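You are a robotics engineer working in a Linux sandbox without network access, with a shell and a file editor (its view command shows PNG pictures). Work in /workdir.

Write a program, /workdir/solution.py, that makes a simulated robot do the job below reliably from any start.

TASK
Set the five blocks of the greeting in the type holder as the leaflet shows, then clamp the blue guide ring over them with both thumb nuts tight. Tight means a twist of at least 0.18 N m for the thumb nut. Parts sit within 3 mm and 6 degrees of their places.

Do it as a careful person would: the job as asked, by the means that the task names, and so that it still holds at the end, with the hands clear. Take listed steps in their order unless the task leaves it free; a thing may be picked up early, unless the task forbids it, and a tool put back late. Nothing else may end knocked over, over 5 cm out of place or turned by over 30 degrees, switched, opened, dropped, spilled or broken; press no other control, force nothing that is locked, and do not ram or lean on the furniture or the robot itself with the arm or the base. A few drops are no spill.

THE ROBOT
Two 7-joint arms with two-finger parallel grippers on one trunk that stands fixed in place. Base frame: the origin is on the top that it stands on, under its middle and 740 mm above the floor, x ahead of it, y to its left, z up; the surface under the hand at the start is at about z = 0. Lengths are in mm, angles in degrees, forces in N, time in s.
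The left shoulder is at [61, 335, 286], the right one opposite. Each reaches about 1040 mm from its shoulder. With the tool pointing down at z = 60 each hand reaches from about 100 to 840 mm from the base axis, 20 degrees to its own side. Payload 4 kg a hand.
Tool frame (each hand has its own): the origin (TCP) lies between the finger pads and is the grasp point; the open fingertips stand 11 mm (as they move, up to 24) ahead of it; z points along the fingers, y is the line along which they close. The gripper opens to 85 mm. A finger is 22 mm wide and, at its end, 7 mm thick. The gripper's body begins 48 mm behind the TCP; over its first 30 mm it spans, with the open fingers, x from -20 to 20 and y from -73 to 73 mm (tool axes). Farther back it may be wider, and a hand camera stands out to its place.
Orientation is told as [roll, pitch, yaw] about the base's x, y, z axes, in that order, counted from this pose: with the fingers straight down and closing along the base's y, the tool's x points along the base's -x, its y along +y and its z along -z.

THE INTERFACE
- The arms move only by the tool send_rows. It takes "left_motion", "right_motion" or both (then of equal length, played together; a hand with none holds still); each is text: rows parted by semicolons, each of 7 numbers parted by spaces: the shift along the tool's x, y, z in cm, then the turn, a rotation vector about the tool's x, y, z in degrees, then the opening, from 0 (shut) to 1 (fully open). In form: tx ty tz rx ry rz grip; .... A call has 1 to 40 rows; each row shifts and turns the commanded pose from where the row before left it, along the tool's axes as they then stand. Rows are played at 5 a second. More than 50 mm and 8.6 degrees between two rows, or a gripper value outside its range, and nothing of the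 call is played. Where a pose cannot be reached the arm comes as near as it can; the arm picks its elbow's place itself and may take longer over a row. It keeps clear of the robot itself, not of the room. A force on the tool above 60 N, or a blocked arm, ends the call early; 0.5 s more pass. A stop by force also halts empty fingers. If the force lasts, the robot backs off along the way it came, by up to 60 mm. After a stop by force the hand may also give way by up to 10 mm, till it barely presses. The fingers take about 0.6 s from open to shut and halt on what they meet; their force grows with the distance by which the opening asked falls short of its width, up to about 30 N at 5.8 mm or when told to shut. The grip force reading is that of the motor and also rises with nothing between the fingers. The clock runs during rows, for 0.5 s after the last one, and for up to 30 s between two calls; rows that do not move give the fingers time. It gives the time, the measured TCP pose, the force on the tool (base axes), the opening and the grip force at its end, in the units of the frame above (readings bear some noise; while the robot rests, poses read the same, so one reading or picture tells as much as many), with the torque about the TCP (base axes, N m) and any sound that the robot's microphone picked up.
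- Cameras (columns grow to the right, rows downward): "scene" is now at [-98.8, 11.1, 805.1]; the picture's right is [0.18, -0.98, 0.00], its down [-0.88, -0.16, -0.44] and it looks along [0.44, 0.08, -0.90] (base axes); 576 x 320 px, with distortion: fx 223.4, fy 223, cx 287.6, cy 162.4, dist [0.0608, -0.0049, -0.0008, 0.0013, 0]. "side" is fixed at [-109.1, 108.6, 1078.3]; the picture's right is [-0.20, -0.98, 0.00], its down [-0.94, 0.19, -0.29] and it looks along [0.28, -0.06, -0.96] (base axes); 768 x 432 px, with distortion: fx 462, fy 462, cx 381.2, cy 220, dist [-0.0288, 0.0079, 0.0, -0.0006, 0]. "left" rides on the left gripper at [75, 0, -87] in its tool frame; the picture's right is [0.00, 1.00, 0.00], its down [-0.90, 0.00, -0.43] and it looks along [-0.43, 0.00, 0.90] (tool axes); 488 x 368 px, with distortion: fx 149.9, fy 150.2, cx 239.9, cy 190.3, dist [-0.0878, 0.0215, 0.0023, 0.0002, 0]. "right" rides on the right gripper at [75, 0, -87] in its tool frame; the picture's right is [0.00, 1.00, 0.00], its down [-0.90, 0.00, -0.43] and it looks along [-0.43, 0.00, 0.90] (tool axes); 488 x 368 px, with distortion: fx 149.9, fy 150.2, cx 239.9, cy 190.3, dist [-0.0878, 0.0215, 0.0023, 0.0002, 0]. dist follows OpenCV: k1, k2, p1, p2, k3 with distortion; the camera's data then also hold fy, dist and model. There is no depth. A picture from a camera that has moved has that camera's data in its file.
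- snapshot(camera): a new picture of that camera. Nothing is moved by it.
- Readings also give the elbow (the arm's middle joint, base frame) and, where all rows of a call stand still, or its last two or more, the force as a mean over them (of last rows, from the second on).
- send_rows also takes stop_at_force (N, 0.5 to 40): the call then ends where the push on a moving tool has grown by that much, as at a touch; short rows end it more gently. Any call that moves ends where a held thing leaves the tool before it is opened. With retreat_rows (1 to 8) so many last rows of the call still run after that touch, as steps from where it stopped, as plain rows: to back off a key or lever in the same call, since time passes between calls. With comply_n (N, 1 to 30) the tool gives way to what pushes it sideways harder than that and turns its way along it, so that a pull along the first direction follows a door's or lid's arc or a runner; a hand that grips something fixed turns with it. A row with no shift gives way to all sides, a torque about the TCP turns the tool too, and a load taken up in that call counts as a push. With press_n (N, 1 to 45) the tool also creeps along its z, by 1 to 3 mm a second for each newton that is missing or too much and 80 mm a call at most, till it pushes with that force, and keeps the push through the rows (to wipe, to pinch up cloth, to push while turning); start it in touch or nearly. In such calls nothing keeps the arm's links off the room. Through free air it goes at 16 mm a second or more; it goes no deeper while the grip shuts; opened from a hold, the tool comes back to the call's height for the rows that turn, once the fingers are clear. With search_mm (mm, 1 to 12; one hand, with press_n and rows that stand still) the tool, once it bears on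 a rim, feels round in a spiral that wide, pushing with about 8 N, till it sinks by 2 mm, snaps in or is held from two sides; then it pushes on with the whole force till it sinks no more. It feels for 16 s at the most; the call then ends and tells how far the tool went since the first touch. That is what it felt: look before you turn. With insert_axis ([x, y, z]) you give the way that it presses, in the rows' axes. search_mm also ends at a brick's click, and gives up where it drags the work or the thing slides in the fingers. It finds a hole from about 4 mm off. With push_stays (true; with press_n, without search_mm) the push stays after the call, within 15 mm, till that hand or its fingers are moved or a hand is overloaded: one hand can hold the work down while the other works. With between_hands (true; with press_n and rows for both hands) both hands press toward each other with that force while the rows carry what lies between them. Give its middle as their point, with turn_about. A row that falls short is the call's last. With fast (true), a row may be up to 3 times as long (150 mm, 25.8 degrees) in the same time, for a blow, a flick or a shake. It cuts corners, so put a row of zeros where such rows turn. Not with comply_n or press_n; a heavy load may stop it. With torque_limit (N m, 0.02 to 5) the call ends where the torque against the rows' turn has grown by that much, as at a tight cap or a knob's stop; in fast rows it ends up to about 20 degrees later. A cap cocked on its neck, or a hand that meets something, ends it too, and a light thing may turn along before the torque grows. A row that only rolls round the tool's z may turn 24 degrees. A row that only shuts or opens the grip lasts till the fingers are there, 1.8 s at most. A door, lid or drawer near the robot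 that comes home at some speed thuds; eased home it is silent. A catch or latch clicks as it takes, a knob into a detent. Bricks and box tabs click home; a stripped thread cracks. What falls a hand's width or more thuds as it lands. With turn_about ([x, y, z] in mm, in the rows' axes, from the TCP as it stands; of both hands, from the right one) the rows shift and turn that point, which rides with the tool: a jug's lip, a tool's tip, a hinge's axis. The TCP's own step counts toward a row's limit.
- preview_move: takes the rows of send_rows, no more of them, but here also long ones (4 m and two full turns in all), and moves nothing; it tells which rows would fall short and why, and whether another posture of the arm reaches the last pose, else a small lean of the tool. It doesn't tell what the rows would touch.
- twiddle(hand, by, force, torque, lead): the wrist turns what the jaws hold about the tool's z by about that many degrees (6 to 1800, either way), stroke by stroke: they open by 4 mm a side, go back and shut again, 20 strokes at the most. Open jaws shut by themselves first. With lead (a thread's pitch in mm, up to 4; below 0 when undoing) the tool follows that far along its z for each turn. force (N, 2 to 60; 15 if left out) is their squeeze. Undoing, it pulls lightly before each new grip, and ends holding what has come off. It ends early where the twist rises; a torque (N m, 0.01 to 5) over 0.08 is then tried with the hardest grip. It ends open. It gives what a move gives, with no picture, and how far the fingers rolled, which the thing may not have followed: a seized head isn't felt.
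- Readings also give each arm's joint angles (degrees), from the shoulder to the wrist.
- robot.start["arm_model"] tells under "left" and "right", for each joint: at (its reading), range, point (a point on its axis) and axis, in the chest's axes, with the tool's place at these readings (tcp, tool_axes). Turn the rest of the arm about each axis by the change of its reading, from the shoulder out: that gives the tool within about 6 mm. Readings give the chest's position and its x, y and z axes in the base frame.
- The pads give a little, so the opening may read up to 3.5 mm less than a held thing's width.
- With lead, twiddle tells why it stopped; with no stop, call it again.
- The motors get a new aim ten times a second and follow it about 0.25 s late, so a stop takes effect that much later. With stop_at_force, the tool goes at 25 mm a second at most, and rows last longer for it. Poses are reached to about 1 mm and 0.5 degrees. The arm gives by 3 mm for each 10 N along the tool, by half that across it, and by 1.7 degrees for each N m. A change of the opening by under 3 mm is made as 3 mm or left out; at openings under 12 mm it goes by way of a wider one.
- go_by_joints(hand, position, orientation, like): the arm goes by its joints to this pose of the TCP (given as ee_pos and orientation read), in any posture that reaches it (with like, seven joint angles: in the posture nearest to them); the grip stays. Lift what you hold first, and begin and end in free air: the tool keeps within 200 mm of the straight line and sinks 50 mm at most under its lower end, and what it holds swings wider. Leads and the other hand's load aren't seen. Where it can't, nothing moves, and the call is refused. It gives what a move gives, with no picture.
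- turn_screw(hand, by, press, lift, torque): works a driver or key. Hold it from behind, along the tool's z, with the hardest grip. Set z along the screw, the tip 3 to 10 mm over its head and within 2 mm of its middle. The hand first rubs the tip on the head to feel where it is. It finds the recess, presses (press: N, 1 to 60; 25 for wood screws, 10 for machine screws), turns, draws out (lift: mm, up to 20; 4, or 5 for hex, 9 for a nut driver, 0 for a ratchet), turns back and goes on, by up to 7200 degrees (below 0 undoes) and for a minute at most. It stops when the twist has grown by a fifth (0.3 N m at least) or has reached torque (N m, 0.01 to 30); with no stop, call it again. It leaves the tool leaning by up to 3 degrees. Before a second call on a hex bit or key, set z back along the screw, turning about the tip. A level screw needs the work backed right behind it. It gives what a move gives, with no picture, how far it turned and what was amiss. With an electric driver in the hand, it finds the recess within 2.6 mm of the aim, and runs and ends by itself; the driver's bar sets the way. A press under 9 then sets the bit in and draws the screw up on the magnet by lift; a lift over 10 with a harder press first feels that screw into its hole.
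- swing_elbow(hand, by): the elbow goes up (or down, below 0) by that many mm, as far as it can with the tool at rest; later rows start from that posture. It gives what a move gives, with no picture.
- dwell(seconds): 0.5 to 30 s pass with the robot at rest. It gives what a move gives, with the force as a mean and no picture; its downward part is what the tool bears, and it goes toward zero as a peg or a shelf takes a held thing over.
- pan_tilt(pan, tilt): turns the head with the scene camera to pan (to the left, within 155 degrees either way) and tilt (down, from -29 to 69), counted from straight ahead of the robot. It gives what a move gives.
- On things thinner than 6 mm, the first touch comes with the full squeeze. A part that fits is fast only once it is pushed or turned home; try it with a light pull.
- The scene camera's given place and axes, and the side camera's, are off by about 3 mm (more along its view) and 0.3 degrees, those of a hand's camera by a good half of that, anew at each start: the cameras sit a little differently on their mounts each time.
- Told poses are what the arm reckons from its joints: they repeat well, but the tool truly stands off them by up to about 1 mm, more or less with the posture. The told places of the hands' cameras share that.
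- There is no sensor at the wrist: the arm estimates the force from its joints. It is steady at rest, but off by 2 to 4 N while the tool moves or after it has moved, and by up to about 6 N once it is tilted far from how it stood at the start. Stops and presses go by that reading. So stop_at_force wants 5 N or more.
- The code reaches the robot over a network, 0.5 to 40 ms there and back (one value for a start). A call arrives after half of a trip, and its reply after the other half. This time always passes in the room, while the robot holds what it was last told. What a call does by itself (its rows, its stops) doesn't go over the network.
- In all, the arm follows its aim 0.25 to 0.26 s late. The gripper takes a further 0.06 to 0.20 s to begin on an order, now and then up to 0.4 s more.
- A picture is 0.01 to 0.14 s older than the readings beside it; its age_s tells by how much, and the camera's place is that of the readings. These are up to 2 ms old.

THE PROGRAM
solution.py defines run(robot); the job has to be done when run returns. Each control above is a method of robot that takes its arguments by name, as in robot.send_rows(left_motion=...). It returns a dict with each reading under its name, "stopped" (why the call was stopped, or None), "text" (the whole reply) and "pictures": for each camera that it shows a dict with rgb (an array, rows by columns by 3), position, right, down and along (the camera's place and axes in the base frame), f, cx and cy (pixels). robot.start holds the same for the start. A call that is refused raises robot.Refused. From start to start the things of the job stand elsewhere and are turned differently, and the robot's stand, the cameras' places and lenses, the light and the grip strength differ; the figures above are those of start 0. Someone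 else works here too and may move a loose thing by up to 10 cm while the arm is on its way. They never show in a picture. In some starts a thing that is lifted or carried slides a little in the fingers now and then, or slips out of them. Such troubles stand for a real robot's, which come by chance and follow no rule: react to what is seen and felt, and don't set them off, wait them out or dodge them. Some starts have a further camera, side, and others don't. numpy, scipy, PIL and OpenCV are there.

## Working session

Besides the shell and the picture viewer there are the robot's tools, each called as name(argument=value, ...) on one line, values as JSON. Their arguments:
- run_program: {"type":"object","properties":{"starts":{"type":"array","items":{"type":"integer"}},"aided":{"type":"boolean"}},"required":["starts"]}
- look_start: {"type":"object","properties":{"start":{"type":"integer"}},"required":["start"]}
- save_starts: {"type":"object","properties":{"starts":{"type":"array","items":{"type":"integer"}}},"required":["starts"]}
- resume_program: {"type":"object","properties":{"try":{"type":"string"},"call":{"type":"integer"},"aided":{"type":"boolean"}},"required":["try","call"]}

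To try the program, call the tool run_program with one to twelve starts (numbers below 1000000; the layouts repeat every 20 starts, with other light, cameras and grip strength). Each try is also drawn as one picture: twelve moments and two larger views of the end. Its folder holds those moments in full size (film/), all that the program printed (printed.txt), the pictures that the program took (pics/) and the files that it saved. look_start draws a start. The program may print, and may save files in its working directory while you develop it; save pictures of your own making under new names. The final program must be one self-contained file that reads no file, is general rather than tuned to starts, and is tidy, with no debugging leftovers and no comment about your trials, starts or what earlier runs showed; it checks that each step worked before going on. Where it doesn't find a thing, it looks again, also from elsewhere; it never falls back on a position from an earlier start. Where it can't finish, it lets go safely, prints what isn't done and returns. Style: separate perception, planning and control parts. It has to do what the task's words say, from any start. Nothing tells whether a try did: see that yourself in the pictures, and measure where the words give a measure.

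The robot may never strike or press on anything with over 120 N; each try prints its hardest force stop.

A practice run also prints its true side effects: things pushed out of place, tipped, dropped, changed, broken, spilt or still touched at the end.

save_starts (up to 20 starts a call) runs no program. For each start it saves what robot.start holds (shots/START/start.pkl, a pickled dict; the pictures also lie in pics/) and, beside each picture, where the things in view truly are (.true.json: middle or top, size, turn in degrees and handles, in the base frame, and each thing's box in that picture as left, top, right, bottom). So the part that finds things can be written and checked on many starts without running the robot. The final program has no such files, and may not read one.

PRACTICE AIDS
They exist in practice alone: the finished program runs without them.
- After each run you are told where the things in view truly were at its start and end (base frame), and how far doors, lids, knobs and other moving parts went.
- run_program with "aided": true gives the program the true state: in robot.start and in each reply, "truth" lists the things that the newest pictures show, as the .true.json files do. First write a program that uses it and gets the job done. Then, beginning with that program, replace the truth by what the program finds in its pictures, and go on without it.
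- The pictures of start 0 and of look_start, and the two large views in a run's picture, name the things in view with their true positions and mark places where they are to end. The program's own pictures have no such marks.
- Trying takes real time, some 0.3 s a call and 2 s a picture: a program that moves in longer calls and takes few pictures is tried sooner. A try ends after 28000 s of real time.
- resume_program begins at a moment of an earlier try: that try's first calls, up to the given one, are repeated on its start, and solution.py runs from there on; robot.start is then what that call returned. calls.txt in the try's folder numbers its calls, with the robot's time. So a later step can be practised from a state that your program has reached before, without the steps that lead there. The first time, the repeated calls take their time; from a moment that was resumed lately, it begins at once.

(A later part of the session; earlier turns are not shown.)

```bash
cd /workdir && cat src/a_base.py src/b_view.py
```

```text
"""Set a greeting in a type holder, lay the guide ring over it and screw down both thumb nuts.

The file has four parts: what is known of the things and the robot, perception, planning and
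control. Lengths are in mm, angles in degrees, forces in N; places are in the base frame.
"""
import copy
import itertools
import re
from collections import Counter
from dataclasses import dataclass, replace
from functools import cached_property, lru_cache, partial

import cv2
import numpy as np
from scipy import ndimage
from scipy.spatial import ConvexHull, cKDTree
from scipy.spatial.transform import Rotation
from scipy.special import ndtr

# ======================================================================================
# The things and the robot
# ======================================================================================

PLATE = (156.0, 92.0)           # the holder's plate; its long side is the holder's x
PLATE_TOP = 15.0
POCKET, POCKET_FLOOR = (54.9, 42.9), 6.0
POCKET_PLAY = 0.45              # between the set type and each wall of the pocket
STUD_X, STUD_TOP = 60.0, 44.0
COLLAR_RADIUS, COLLAR_TOP = 12.0, 25.0

BLOCK_WIDTH, BLOCK_HEIGHT = 14.0, 23.0
BLOCK_LENGTH = {"a": 18.0, "have": 36.0, "heart": 23.0, "day": 31.0, "lovely": 54.0}
SLOTS = {"a": (-18.0, 14.0), "have": (9.0, 14.0), "heart": (-15.5, -14.0), "day": (11.5, -14.0), "lovely": (0.0, 0.0)}    # in the leaflet's order

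RING_OUTER, RING_INNER, RING_THICK = 45.0, 35.0, 6.0
TAB_END, TAB_WIDTH, HOLE_RADIUS = 74.0, 28.0, 3.2
REST_TOP = 12.0
REST_BARS = [(np.array([x, 0.0, 6.0]), np.array(half)) for x, half in ((26, (4.0, 50.0, 6.0)), (-26, (4.0, 50.0, 6.0)), (0, (26.0, 7.0, 6.0)))]

NUT_RADIUS, NUT_HEIGHT, NUT_HEAD, NUT_NECK, NUT_BORE = 12.9, 15.0, 8.5, 7.0, 3.25
THREAD_PITCH = 1.0

SMALL = (*BLOCK_LENGTH, "nut")
PARTS = (*SLOTS, "ring", "nut", "nut")

ARM_AXIS = {"left": np.array([60.0, 330.0]), "right": np.array([60.0, -330.0])}
SHOULDER_Z, WRIST_TO_TCP = 286.0, 309.5
FULL_OPENING = 85.0
CAMERA_AT = np.array([75.0, 0.0, -87.0])
TOOL_DOWN = np.diag([-1.0, 1.0, -1.0])
UP = np.array([0.0, 0.0, 1.0])
CORNER_SIGNS = np.array(list(itertools.product((-1.0, 1.0), repeat=3)))


def wrap(angle, period=360.0):
    return (angle + period / 2) % period - period / 2


def heading(angle):
    return np.array([np.cos(np.radians(angle)), np.sin(np.radians(angle)), 0.0])


def bearing(vector):
    return float(np.degrees(np.arctan2(vector[1], vector[0])))


def turn(vector):
    """Rotation matrix of a rotation vector."""
    return cv2.Rodrigues(np.radians(np.asarray(vector, float)))[0]


def turn_vector(matrix):
    return Rotation.from_matrix(matrix).as_rotvec(degrees=True)


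def apart(a, b):
    """Distance of two points as seen from above."""
    return float(np.hypot(a[0] - b[0], a[1] - b[1]))


def spaced(half, step):
    """The middles of equal pieces, each about a step long, from -half to half."""
    count = max(1, round(2 * half / step))
    return (np.arange(count) + 0.5) * 2 * half / count - half


class Pose:
    """A rigid placement: origin p, and axes as the columns of R."""

    def __init__(self, p=(0.0, 0.0, 0.0), R=None):
        self.p = np.array(p, float)
        self.R = np.eye(3) if R is None else np.array(R, float)

    @staticmethod
    def level(p, yaw):
        return Pose(p, turn(UP * yaw))

    @staticmethod
    def tool(p, yaw, lean=(0.0, 0.0, 0.0)):
        """A tool that points down, then leans by a level rotation vector."""
        return Pose(p, turn(lean) @ turn(UP * yaw) @ TOOL_DOWN)

    def __matmul__(self, other):
        return Pose(self.p + self.R @ other.p, self.R @ other.R)

    def __call__(self, points):
        return np.asarray(points, float) @ self.R.T + self.p

    def inverse(self):
        return Pose(-self.R.T @ self.p, self.R.T)

    def shifted(self, by):
        return Pose(self.p + by, self.R)

    def nudged(self, step):
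        """Shifted by step[:3] and turned about the own origin by step[3:], in the parent's axes."""
        return Pose(self.p + step[:3], turn(step[3:]) @ self.R)

    def step_to(self, other):
        return np.r_[other.p - self.p, turn_vector(other.R @ self.R.T)]

    @property
    def yaw(self):
        return bearing(self.R[:, 0])

    @property
    def tilt(self):
        return float(np.degrees(np.arccos(np.clip(self.R[2, 2], -1, 1))))

    def yaw_and_lean(self):
        """The arguments that Pose.tool makes this orientation from."""
        axis = np.cross(-UP, self.R[:, 2])
        size = np.linalg.norm(axis)
        lean = axis / max(size, 1e-9) * np.degrees(np.arctan2(size, -self.R[2, 2]))
        return bearing((turn(-lean) @ self.R @ TOOL_DOWN)[:, 0]), lean


SEATS = {kind: Pose((*slot, POCKET_FLOOR + BLOCK_HEIGHT / 2)) for kind, slot in SLOTS.items()}       # in the holder's frame
SEATS["ring"] = Pose(UP * (COLLAR_TOP + RING_THICK))


def half_size(kind):
    """Half the extent of a block or nut. Their origins are in their middles; a block's x is its length, its z the printed face."""
    if kind == "nut":
        return np.array([NUT_RADIUS, NUT_RADIUS, NUT_HEIGHT / 2])
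    return np.array([BLOCK_LENGTH[kind], BLOCK_WIDTH, BLOCK_HEIGHT]) / 2


def corners(kind):
    """Points whose hull is the outline of a block or nut."""
    if kind == "nut":
        return np.array([heading(a) + UP * s for a in range(0, 360, 20) for s in (1, -1)]) * half_size(kind)
    return CORNER_SIGNS * half_size(kind)


def hulls(kind):
    """Point sets whose hulls cover a block, a nut or the ring. The ring's origin is in its upper face."""
    if kind != "ring":
        return [corners(kind)]
    disc = [RING_OUTER * heading(a) - UP * z for a in range(0, 360, 20) for z in (0, RING_THICK)]
    return [np.array(disc), (CORNER_SIGNS - UP) * [TAB_END, TAB_WIDTH / 2, RING_THICK / 2]]


class Solid:
    """A box, or with rounding an upright cylinder; a hollow in it; and the margin that is kept from it."""

    def __init__(self, pose, half, rounding=0.0, margin=0.0, hollow=None):
        self.pose, self.half, self.rounding, self.margin, self.hollow = pose, np.array(half, float), rounding, margin, hollow

    @staticmethod
    def rod(a, b, radius, margin=2.5):
        a, b = np.array(a, float), np.array(b, float)
        along = Rotation.align_vectors([b - a], [UP])[0].as_matrix()
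        return Solid(Pose((a + b) / 2, along), (0, 0, np.linalg.norm(b - a) / 2), radius, margin)

    def distance(self, points):
        x, y, z = np.moveaxis(np.abs((points - self.pose.p) @ self.pose.R) - self.half, -1, 0)
        flat = np.hypot(np.maximum(x, 0), np.maximum(y, 0)) + np.minimum(np.maximum(x, y), 0) - self.rounding
        distance = np.hypot(np.maximum(flat, 0), np.maximum(z, 0)) + np.minimum(np.maximum(flat, z), 0)
        if self.hollow:
            distance = np.maximum(distance, -self.hollow.distance(points))
        return distance - self.margin


def thing_solids(thing, margin=0.0):
    pose = thing.pose
    if thing.kind in BLOCK_LENGTH:
        return [Solid(pose, half_size(thing.kind), 0.0, margin)]
    if thing.kind == "nut":
        return [Solid(pose, (0, 0, NUT_HEIGHT / 2), NUT_RADIUS, margin)]
    if thing.kind == "ring":
        middle = pose @ Pose(-UP * RING_THICK / 2)
        bore = Solid(middle, (0, 0, 100), RING_INNER)
        return [Solid(middle, (0, 0, RING_THICK / 2), RING_OUTER, margin, bore),
                Solid(middle, (TAB_END, TAB_WIDTH / 2, RING_THICK / 2), 0.0, margin, bore)]
    if thing.kind == "rest":
        return [Solid(pose @ Pose(centre), half, 0.0, margin) for centre, half in REST_BARS]
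    if thing.kind == "holder":
        pocket = Solid(pose @ Pose(UP * (POCKET_FLOOR + 100)), (POCKET[0] / 2, POCKET[1] / 2, 100))
        plate = Solid(pose @ Pose(UP * PLATE_TOP / 2), (PLATE[0] / 2, PLATE[1] / 2, PLATE_TOP / 2), 0.0, 0.4 * margin, pocket)
        return [plate] + [Solid(pose @ Pose((x, 0, top / 2)), (0, 0, top / 2), radius, margin)
                          for x in (STUD_X, -STUD_X) for radius, top in ((COLLAR_RADIUS, COLLAR_TOP), (3.0, STUD_TOP))]
    return [Solid(Pose((*pose.p[:2], 12.0)), (0, 0, 12.0), 0.8 * thing.radius, margin)]


def finger_reach(opening):
    """How far the fingertips stand ahead of the TCP."""
    return -32.6 + np.sqrt(57.0 ** 2 - (opening / 2 - 5.8) ** 2)


# ======================================================================================
# Perception: pictures, and fitting the edges of a known shape to them
# ======================================================================================

TABLE_COLOUR = np.array([72.0, 100.0, 107.0], np.float32)


def balanced(rgb):
    """The picture with its colours scaled so that the table has its usual colour."""
    smooth = cv2.GaussianBlur(rgb, (0, 0), 2.0)[::3, ::3].reshape(-1, 3)
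    red, green, blue = smooth.T
    table = smooth[(green - red > 0.085 * (green + red + 20)) & (blue < 1.35 * green) & (blue > 0.8 * green)]
    return rgb * (TABLE_COLOUR / np.median(table, 0)) if len(table) > 200 else rgb


class View:
    """A picture with its camera. For a hand's camera it also holds the tool's pose."""

    def __init__(self, picture, tool=None, opening=None):
        self.rgb = balanced(np.asarray(picture["rgb"], np.float32))
        self.told = Pose(picture["position"], np.array([picture[k] for k in ("right", "down", "along")]).T)
        self.camera = self.told
        self.focal = np.array([picture["f"], picture.get("fy", picture["f"])], float)
        self.middle = np.array([picture["cx"], picture["cy"]], float)
        self.dist = np.array(picture.get("dist", np.zeros(5)), float)
        self.tool, self.opening = tool, opening
        self.blind = np.zeros(self.rgb.shape[:2], np.uint8)

    @cached_property
    def masks(self):
        red, green, blue = np.moveaxis(cv2.GaussianBlur(self.rgb, (0, 0), 0.8), -1, 0)
        greenish = green - red > 0.065 * (green + red + 20)
        deep_blue = (blue > 1.28 * green + 3) & (blue > 1.5 * red + 8)
        warm = red - blue > 0.05 * (red + blue + 20)
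        grey = ~greenish & ~deep_blue & ~warm
        masks = {"table": greenish & (blue < 1.26 * green) & (blue > red), "blue": deep_blue, "warm": warm,
                 "brass": (red - blue > 0.36 * (red + blue + 20)) & (green > 0.62 * red),
                 "paper": grey & (green > 105), "dark": grey & (green < 115),
                 "print": ndimage.binary_dilation(warm | deep_blue, iterations=2)}
        return {name: mask.astype(np.float32) for name, mask in masks.items()}

    def mask_at(self, name, points):
        """How much of a colour the picture shows at these points; none outside the picture."""
        pixels = self.project(points)
        shown = ndimage.map_coordinates(self.masks[name], [pixels[..., 1], pixels[..., 0]], order=1)
        return shown * self.within(pixels, 0)

    def remount(self, mount):
        """Apply a correction of the camera's place on the hand (shift and turn in the tool's axes)."""
        self.camera = self.told.nudged(np.r_[self.tool.R @ mount[:3], self.tool.R @ mount[3:]])
        return self

    def project(self, points):
        q = (np.asarray(points, float) - self.camera.p) @ self.camera.R
        depth = np.maximum(q[..., 2], 1e-3)
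        x, y = q[..., 0] / depth, q[..., 1] / depth
        k1, k2, p1, p2, k3 = self.dist
        r = np.minimum(x * x + y * y, 6.0)
        gain = 1 + r * (k1 + r * (k2 + r * k3))
        bent = [x * gain + 2 * p1 * x * y + p2 * (r + 2 * x * x), y * gain + p1 * (r + 2 * y * y) + 2 * p2 * x * y]
        return np.stack(bent, -1) * self.focal + self.middle

    def rays(self, pixels):
        pixels = np.asarray(pixels, float)
        flat = ((pixels - self.middle) / self.focal).reshape(-1, 1, 2)
        xy = cv2.undistortPointsIter(flat, np.eye(3), self.dist, None, None, (cv2.TERM_CRITERIA_COUNT, 20, 0))
        xy = xy.reshape(pixels.shape)
        return np.concatenate([xy, np.ones_like(xy[..., :1])], -1) @ self.camera.R.T

    def on_level(self, pixels, z):
        rays = self.rays(pixels)
        return self.camera.p + rays * ((z - self.camera.p[2]) / np.minimum(rays[..., 2:], -1e-6))

    def sample(self, pixels):
        pixels = np.asarray(pixels, np.float32)
        return cv2.remap(self.rgb, pixels[..., 0], pixels[..., 1], cv2.INTER_CUBIC, borderMode=cv2.BORDER_REPLICATE)

    def within(self, pixels, border=2):
        size = np.array(self.rgb.shape[1::-1]) - 1
        return np.all((pixels >= border) & (pixels <= size - border), -1)

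    def shadow(self, hulls):
        """The pixels that the convex hulls of some point sets cover."""
        mask = np.zeros_like(self.blind)
        for points in hulls:
            if np.all((points - self.camera.p) @ self.camera.R[:, 2] > 10):
                cv2.fillConvexPoly(mask, cv2.convexHull(np.round(self.project(points)).astype(np.int32)), 1)
        return mask

    def hide(self, hulls):
        """Mark what a held thing keeps the camera from seeing."""
        self.blind = cv2.dilate(self.shadow(hulls), np.ones((7, 7), np.uint8))

    def blinded(self, blind):
        """The same picture with other pixels ruled out."""
        view = copy.copy(self)
        view.blind = np.broadcast_to(blind, self.blind.shape).astype(np.uint8)
        return view

    def sees(self, points, margin=2.0):
        """Which points lie in the picture and are not hidden by the camera's own gripper or its load."""
        points = np.asarray(points, float)
        pixels = self.project(points)
        seen = self.within(pixels) & (ndimage.map_coordinates(self.blind, [pixels[..., 1], pixels[..., 0]], order=0) == 0)
        if self.tool is not None:
            seen &= ~self.behind_gripper(points, margin)
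        return seen

    def behind_gripper(self, points, margin):
        to_tool = self.tool.inverse()
        eye, local = to_tool(self.camera.p), to_tool(points)
        hidden = np.zeros(local.shape[:-1], bool)
        for low, high in gripper_boxes(self.opening):
            hidden |= crosses_box(eye, local, low - margin, high + margin)
        return hidden


def gripper_boxes(opening):
    """Boxes in the tool's frame that hold the fingers, their links and the gripper's body."""
    half, tip = opening / 2, finger_reach(opening)
    boxes = [([-38, -45, -150], [38, 45, -72]), ([-20, -40, -72], [20, 40, -46])]
    for low, high in (([-11, half, tip - 38], [11, half + 7.5, tip]),
                      ([-14, half + 1, tip - 52], [14, half + 30, tip - 36]),
                      ([-20, min(half, 12), -80], [20, max(half + 31, 52), tip - 48])):
        boxes += [(low, high), ([low[0], -high[1], low[2]], [high[0], -low[1], high[2]])]
    return [(np.array(low, float), np.array(high, float)) for low, high in boxes]


def crosses_box(eye, points, low, high):
    """Whether the lines from the eye to the points pass through an axis-parallel box."""
    way = points - eye
    way = np.where(np.abs(way) < 1e-9, 1e-9, way)
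    a, b = (low - eye) / way, (high - eye) / way
    enter, leave = np.minimum(a, b).max(-1), np.maximum(a, b).min(-1)
    return (enter < leave) & (enter < 1) & (leave > 0)


@dataclass
class Edges:
    """Points on a shape's level edges with their outward normals, and the mix of red, green and
    blue that is higher inside the edge than outside."""
    points: np.ndarray
    normals: np.ndarray
    mix: np.ndarray

    @staticmethod
    def line(a, b, normal, mix, spacing=3.0):
        count = max(2, int(np.linalg.norm(np.subtract(b, a)) / spacing) + 1)
        return Edges(np.linspace(a, b, count), np.tile(np.array(normal, float), (count, 1)), np.tile(mix, (count, 1)))

    @staticmethod
    def circle(centre, radius, mix, spacing=2.5):
        """A negative radius makes a hole."""
        count = max(12, int(2 * np.pi * abs(radius) / spacing))
        out = np.array([heading(a) for a in np.arange(count) * 360.0 / count])
        return Edges(centre + abs(radius) * out, np.sign(radius) * out, np.tile(mix, (count, 1)))

    @staticmethod
    def rectangle(length, width, z, mix, corner, spacing=3.0):
        a, b = length / 2, width / 2
        sides = []
        for s in (1, -1):
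            sides.append(Edges.line((corner - a, s * b, z), (a - corner, s * b, z), (0, s, 0), mix, spacing))
            sides.append(Edges.line((s * a, corner - b, z), (s * a, b - corner, z), (s, 0, 0), mix, spacing))
        return Edges.join(sides)

    @staticmethod
    def join(parts):
        return Edges(*(np.vstack([getattr(e, k) for e in parts]) for k in ("points", "normals", "mix")))

    def only(self, keep):
        return Edges(self.points[keep], self.normals[keep], self.mix[keep])

    def facing(self, eye):
        """Tangent of the angle at which the eye looks onto the wall under each edge point."""
        sight = eye - self.points
        return (sight * self.normals).sum(1) / np.maximum(sight[:, 2], 1.0)


@dataclass
class EdgeHits:
    """Where the points of a shape's edges were found in a view."""
    view: View
    points: np.ndarray
    pixels: np.ndarray
    normals: np.ndarray
    weights: np.ndarray
    sought: int

    def misses(self, pose):
        return ((self.view.project(pose(self.points)) - self.pixels) * self.normals).sum(1)


def find_edges(view, shape, pose, reach):
    """Search up to `reach` pixels across each visible edge point for the strongest fitting step."""
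    edges = shape(pose.inverse()(view.camera.p))
    edges = edges.only(view.sees(pose(edges.points)))
    if len(edges.points) == 0:
        return EdgeHits(view, edges.points, np.zeros((0, 2)), np.zeros((0, 2)), np.zeros(0), 0)
    at = view.project(pose(edges.points))
    along = view.project(pose(edges.points + 0.1 * np.cross(UP, edges.normals))) - at
    along /= np.linalg.norm(along, axis=1, keepdims=True) + 1e-12
    across = along[:, ::-1] * [1, -1]
    outward = view.project(pose(edges.points + 0.1 * edges.normals)) - at
    across *= np.sign((across * outward).sum(1, keepdims=True))
    step, pad = 0.25, 8
    offsets = np.arange(-round(reach / step) - pad, round(reach / step) + pad + 1) * step
    line = at[:, None] + across[:, None] * offsets[:, None]
    colour = np.mean([view.sample(line + k * along[:, None]) for k in (-1, 0, 1)], 0)
    profile = np.einsum("nkc,nc->nk", colour, edges.mix)
    fall = -ndimage.gaussian_filter1d(profile, 0.55 / step, axis=1, order=1)[:, pad:-pad] / step
    offsets = offsets[pad:-pad]
    peak = np.argmax(fall * (1 - 0.4 * (offsets / reach) ** 2), 1)
    rows = np.arange(len(peak))
    for _ in range(3):
        peak = np.clip(peak, 1, len(offsets) - 2)
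        before, here, after = (fall[rows, peak + k] for k in (-1, 0, 1))
        peak = peak + (after > here) - (before > here)
    peak = np.clip(peak, 1, len(offsets) - 2)
    before, here, after = (fall[rows, peak + k] for k in (-1, 0, 1))
    good = (here >= before) & (here >= after) & (here > 2.5)
    offset = offsets[peak] + step * 0.5 * (after - before) / np.maximum(2 * here - before - after, 1e-6)
    pixels = at + across * offset[:, None]
    return EdgeHits(view, edges.points[good], pixels[good], across[good], np.minimum(here[good] / 8, 1), len(at))


def solve(residuals, size, steps=4):
    """Robust Gauss-Newton from zero. `residuals` gives (data, prior) in units of their scatter."""
    x = np.zeros(size)
    for _ in range(steps):
        data, prior = residuals(x)
        now = np.r_[data, prior]
        slopes = np.array([np.r_[residuals(x + 0.01 * e)] - now for e in np.eye(size)]).T / 0.01
        weight = np.r_[1 / np.sqrt(1 + (data / 1.5) ** 2), np.ones(len(prior))]
        x = x - np.linalg.lstsq(slopes * weight[:, None], now * weight, rcond=None)[0]
    return x


ON_TABLE = np.array([30.0, 30.0, 0.3, 0.05, 0.05, 30.0])     # how freely a fit may shift and turn a thing
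EDGE_SCATTER = 0.3                                            # pixels


@dataclass
class Fit:
    pose: Pose
    share: float        # of the visible edge points, those that lie where the pose puts them
    count: int
    spread: float       # of those points across their main direction, in mm

    @property
    def is_sure(self):
        return self.share > 0.6 and self.count > 50 and self.spread > 20


def fit_edges(views, shape, pose, freedom=ON_TABLE, reaches=(6, 3, 1.5, 1.5)):
    start = pose
    for reach in reaches:
        hits = [find_edges(view, shape, pose, reach) for view in views]
        scatter = max(EDGE_SCATTER, reach / 5)

        def residuals(x):
            moved = pose.nudged(x)
            return np.concatenate([h.misses(moved) * h.weights for h in hits]) / scatter, start.step_to(moved) / freedom

        pose = pose.nudged(solve(residuals, 6))
    close = np.vstack([h.points[np.abs(h.misses(pose)) < 0.7] for h in hits])
    spread = np.sqrt(max(np.linalg.eigvalsh(np.cov(close[:, :2].T))[0], 0.0)) if len(close) > 3 else 0.0
    return Fit(pose, len(close) / max(1, sum(h.sought for h in hits)), len(close), spread)


def fit_mount(views, shape, pose):
    """Find how the camera really sits on the hand, from views of one thing with the hand turned differently."""
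    mount, start = np.zeros(6), pose
    mount_freedom = np.array([2.0, 2.0, 2.0, 0.15, 0.15, 0.05])
    for reach in (6, 3, 1.5, 1.5):
        hits = [find_edges(view.remount(mount), shape, pose, reach) for view in views]
        scatter = max(EDGE_SCATTER, reach / 5)

        def residuals(x):
            moved = pose.nudged(x[:6])
            for view in views:
                view.remount(mount + x[6:])
            return (np.concatenate([h.misses(moved) * h.weights for h in hits]) / scatter,
                    np.r_[start.step_to(moved) / ON_TABLE, (mount + x[6:]) / mount_freedom])

        x = solve(residuals, 12)
        pose, mount = pose.nudged(x[:6]), mount + x[6:]
    for view in views:
        view.remount(mount)
    return mount, fit_edges(views, shape, pose, reaches=(1.5,))


NOT_TEAL = np.array([1.0, -0.8, -0.2])
BRIGHT = np.array([0.34, 0.33, 0.33])
BLUE = np.array([-0.3, -0.7, 1.0])
PAPER = np.array([1.0, -0.4, 0.0])
PLATE_POINTS = np.array([(x, y, PLATE_TOP) for x in (-65, -35, 0, 35, 65) for y in (-33, 33)], float)
RING_POINTS = np.array([(RING_OUTER + RING_INNER) / 2 * heading(a) for a in range(0, 360, 30)])
TAB_POINTS = np.array([(s * x, y, 0) for s in (1, -1) for x in (50, 56, 62, 68) for y in (-11, -7, 7, 11)], float)


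def holder_shape(eye, ringed=False):
    """The plate's outline as it stands against the table, and the collars unless the ring hides them."""
    top, foot = (Edges.rectangle(*PLATE, z, NOT_TEAL, 9.0) for z in (PLATE_TOP, 0.0))
    rim = Edges.join([top.only(top.facing(eye) < 0.02), foot.only(foot.facing(eye) > (0.1 if ringed else np.inf))])

    def sight_at(z):
        return rim.points + (eye - rim.points) * ((z - rim.points[:, 2]) / (eye[2] - rim.points[:, 2]))[:, None]

    hidden = np.zeros(len(rim.points), bool)
    for z in (COLLAR_TOP, COLLAR_TOP + RING_THICK, STUD_TOP) if ringed else (COLLAR_TOP,):
        x, y, _ = np.abs(sight_at(z)).T
        hidden |= np.hypot(x - STUD_X, y) < COLLAR_RADIUS + 3.5
        if ringed and z < STUD_TOP:
            hidden |= (np.hypot(x, y) < RING_OUTER + 3) | ((x < TAB_END + 3) & (y < TAB_WIDTH / 2 + 3))
    collars = [Edges.circle(np.array([x, 0.0, COLLAR_TOP]), COLLAR_RADIUS, BRIGHT, 2.0) for x in (STUD_X, -STUD_X)]
    return Edges.join([rim.only(~hidden)] + ([] if ringed else collars))


def ring_shape(eye):
    """The ring's origin is in its upper face."""
    outer = Edges.circle(np.zeros(3), RING_OUTER, BLUE)
    parts = [outer.only(np.abs(outer.points[:, 1]) > TAB_WIDTH / 2 + 3), Edges.circle(np.zeros(3), -RING_INNER, BLUE)]
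    for s in (1, -1):
        parts.append(Edges.line((s * TAB_END, -8, 0), (s * TAB_END, 8, 0), (s, 0, 0), BLUE, 2.0))
        for y in (TAB_WIDTH / 2, -TAB_WIDTH / 2):
            parts.append(Edges.line((s * 47, y, 0), (s * 68, y, 0), (0, np.sign(y), 0), BLUE, 2.0))
    edges = Edges.join(parts)
    holes = [Edges.circle(np.array([s * STUD_X, 0.0, 0.0]), -HOLE_RADIUS, BLUE, 1.3) for s in (1, -1)]
    return Edges.join([edges.only(edges.facing(eye) < 0.02)] + holes)


def fit_ring(views, guess, freedom):
    """The ring's pose, or None. Its circles fit however it is turned, so the turn is taken from the tabs."""
    def tabs_shown(pose):
        return np.concatenate([view.mask_at("blue", pose(TAB_POINTS))[view.sees(pose(TAB_POINTS))] for view in views])

    pose = fit_edges(views, ring_shape, guess, freedom, (10, 6, 3)).pose
    turned = [pose @ Pose.level((0, 0, 0), yaw) for yaw in sorted(range(-90, 90, 3), key=abs)]
    fit = fit_edges(views, ring_shape, max(turned, key=lambda p: np.sum(tabs_shown(p) - 0.5)), freedom)
    tabs = tabs_shown(fit.pose)
    note("ring fit", ps(fit.pose), round(fit.share, 2), fit.count, round(fit.spread), len(tabs), tabs.sum().round(1))  #dbg
    return fit.pose if fit.is_sure and fit.share > 0.72 and len(tabs) > 7 and tabs.mean() > 0.8 else None
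```

```bash
cd /workdir && cat src/z_job.py
```

```text
# ======================================================================================
# The job
# ======================================================================================

PATIENCE = 24               # steps in a row that may go by without one more part in its seat


class Job:
    """Takes one step after another, each chosen by what is known at the time."""

    def __init__(self, robot):
        self.cell = Cell(robot)
        self.troubles = (Setback, robot.Refused)
        self.main = None            # the side of the arm that fills the holder
        self.checked = True         # whether the holder has been looked into since a hand was last busy with a part

    @property
    def world(self):
        return self.cell.world

    @property
    def to_do(self):
        return self.world.to_do if self.world else PARTS

    def run(self):
        self.cell.find_room()
        self.work()

    def work(self):
        fewest, idle = len(PARTS), 0
        while idle < PATIENCE:
            checkpoint(self)  #dbg
            try:
                self.recover()
                if self.checked and not self.to_do:
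                    return
                self.step()
            except self.troubles as trouble:
                print("Trying again:", trouble)
            idle += 1
            if len(self.to_do) < fewest:
                fewest, idle, self.world.shunned = len(self.to_do), 0, []
        raise GiveUp("too many setbacks")

    def step(self):
        if self.main is None:
            return self.prepare()
        self.cell.search()
        self.world.free_covered_seats()
        strays = [thing for thing in self.world.things if thing.astray]
        if strays:
            return self.clear(max(strays, key=lambda thing: thing.pose(np.vstack(hulls(thing.kind)))[:, 2].max() + (thing.kind == "lovely")))
        if not self.checked:
            return self.check_holder()
        if not is_workable(self.main, self.world.holder.pose, self.world):
            return self.shift_holder()
        if self.cell.arms[self.main].mount is None:
            return self.cell.calibrate(self.cell.use(self.main))
        return self.deliver(self.to_do[0])

    def prepare(self):
        """Find all the things, and choose the arm that fills the holder and the way round that the greeting stands."""
        self.cell.overview()
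        self.cell.search()
        holder = self.world.holder
        options = [(side, holder.pose @ Pose.level((0, 0, 0), yaw)) for side in ARM_AXIS for yaw in (0, 180)]
        self.main, holder.pose = min(options, key=lambda option: burden(*option, self.world))
        report(self.world)  #dbg

    def check_holder(self):
        """See that all that has been put into the holder sits right. Under a tight nut nothing can move."""
        if len(self.to_do) < len(PARTS) and not self.world.is_clamped:
            views = list(itertools.islice(self.cell.views_round(self.world.holder.pose.p, self.main), 2))
            if self.world.holder.view not in views:
                raise Setback("the holder could not be looked into")
            self.world.check_placed(views)
        self.checked = not self.world.fallen

    def shift_holder(self):
        move = holder_slide(self.main, self.main, self.world) or holder_slide(other(self.main), self.main, self.world)
        if move is None:
            raise GiveUp("the holder stands where no hand can fill it")
        arm = self.cell.use(move.side)
        if self.approach(arm, move):
            self.checked = False
            slide_holder(self.cell, arm, move)

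    def clear(self, stray):
        move = clearing_move(self.main, stray, self.world)
        if move is None:
            stray.doubt()
            self.world.shunned = []
            raise Setback(f"no hand can take the {stray.kind} as it lies")
        self.carry_out(move)

    def deliver(self, kind):
        moves = list(filter(None, (next_move(self.main, thing, self.world) for thing in self.world.all(kind))))
        if moves:
            self.carry_out(max(moves, key=lambda move: move.final))
        else:
            self.world.one(kind).astray = True

    def approach(self, arm, move):
        """Bring the open hand over a thing and look. Gives the thing if it still lies as planned."""
        thing, grasp, planned = move.thing, move.grasp, move.thing.pose
        arm.grip(grasp.opening)
        if not self.cell.travel(arm, [hover(arm, planned @ grasp.tool, grasp.opening)]):
            self.world.shunned.append(planned @ grasp.tool)
            raise Setback(f"no way to the {thing.kind}")
        if thing.astray:
            return thing
        view = self.cell.look(arm)
        if thing in self.world.things and thing.view is not view:
            view = self.cell.inspect(planned.p, arm.side)
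        for found in self.world.all(thing.kind):
            turned = 0.0 if thing.kind == "nut" else wrap(found.pose.yaw - planned.yaw)
            if view and found.view is view and apart(found.pose.p, planned.p) < 8 and abs(turned) < 8:
                ignored = [found] + [t for t in self.world.things if t.placed and thing.kind == "holder"]
                return found if can_lower(arm.side, found.pose @ grasp.tool, grasp.opening, solids(self.world, ignored, 1.5)) else None
        if thing.view is not view:
            thing.view = None
        return None

    def carry_out(self, move):
        note("move", move.thing.kind, move.side, move.final, move.thing.astray, move.grasp.turns_left, "from", ps(move.thing.pose), "to", ps(move.target), "tool", ps(move.thing.pose @ move.grasp.tool), move.grasp.width)  #dbg
        seat = self.world.holder.pose.inverse() @ move.target
        arm = self.cell.use(move.side)
        thing = self.approach(arm, move)
        if thing is None:
            return
        self.pick_up(arm, thing, move)
        if not move.final:
            return set_down(self.cell, arm, [move.target])
        bring_to_holder(self.cell, arm, seat)
        self.seat(arm, thing.kind, self.world.holder.pose @ seat)

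    def pick_up(self, arm, thing, move):
        if move.final or thing.astray:
            self.checked = False
        try:
            take(arm, thing, move.grasp)
        except Setback:
            self.world.shunned.append(thing.pose @ move.grasp.tool)
            thing.doubt()
            raise
        self.world.forget([thing])
        for stray in self.world.things:
            if stray.astray:
                stray.doubt()
        if move.final:
            arm.load.hold = measure_load(arm, arm.snapshot(), 3.0) or arm.load.hold
        lift_clear(arm)
        check_grip(arm)

    def seat(self, arm, kind, target):
        """Put the held part into its seat. The last block is pressed home."""
        thing = Thing(kind, target, placed=True)
        if kind == "nut":
            screw_on(arm, target)
        elif kind == "ring":
            seat_ring(arm, target)
        elif kind == "lovely":
            seat_last_block(self.cell, arm, Slot(arm, self.world.holder.pose))
        else:
            alone = not any(self.world.one(name, placed=True) for name, (_, y) in SLOTS.items() if y == SLOTS[kind][1])
            seat_outer_block(arm, Slot(arm, self.world.holder.pose), alone)
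        self.world.things.append(thing)
        if kind == "lovely" and feel_top(arm, target(UP * BLOCK_HEIGHT / 2)) > 2.5:
            thing.doubt()

    def recover(self):
        """Bring the hands up clear and empty. What has slipped out of one is looked for where it fell."""
        for arm in self.cell.arms.values():
            if arm.load and arm.load.kind == "holder":
                self.world.move_holder(level_at(release(arm), 0.0), None)
            if arm.load:
                arm.grip(0.0)
                if arm.opening < 4.0:
                    self.world.things.append(Thing(arm.load.kind, level_at(arm.pose @ arm.load.hold, 8.0), astray=True))
                    arm.load, self.checked = None, False
            lift_clear(arm)
            if arm.load:
                set_down(self.cell, arm)

    def wind_up(self):
        """End with the hands empty and out of the way. With no better place, a load is let go on what is under it."""
        for in_place in (False, False, True) if self.world else ():
            try:
                for arm in self.cell.arms.values():
                    if arm.load and in_place:
                        arm.lower(lowest_point(arm.aim, arm.opening, arm.load_points) + 3.0, 50.0)
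                        release(arm)
                self.recover()
                self.cell.park_both()
                return
            except self.troubles as trouble:
                print("While clearing up:", trouble)


def conclude(job, work):
    try:
        work()
        outcome = "Done: the greeting is set, and the ring is clamped with both nuts tight."
    except GiveUp as reason:
        outcome = f"Not done: {', '.join(job.to_do)} ({reason})."
    job.wind_up()
    print(outcome)


def run(robot):
    job = Job(robot)
    conclude(job, job.run)
```

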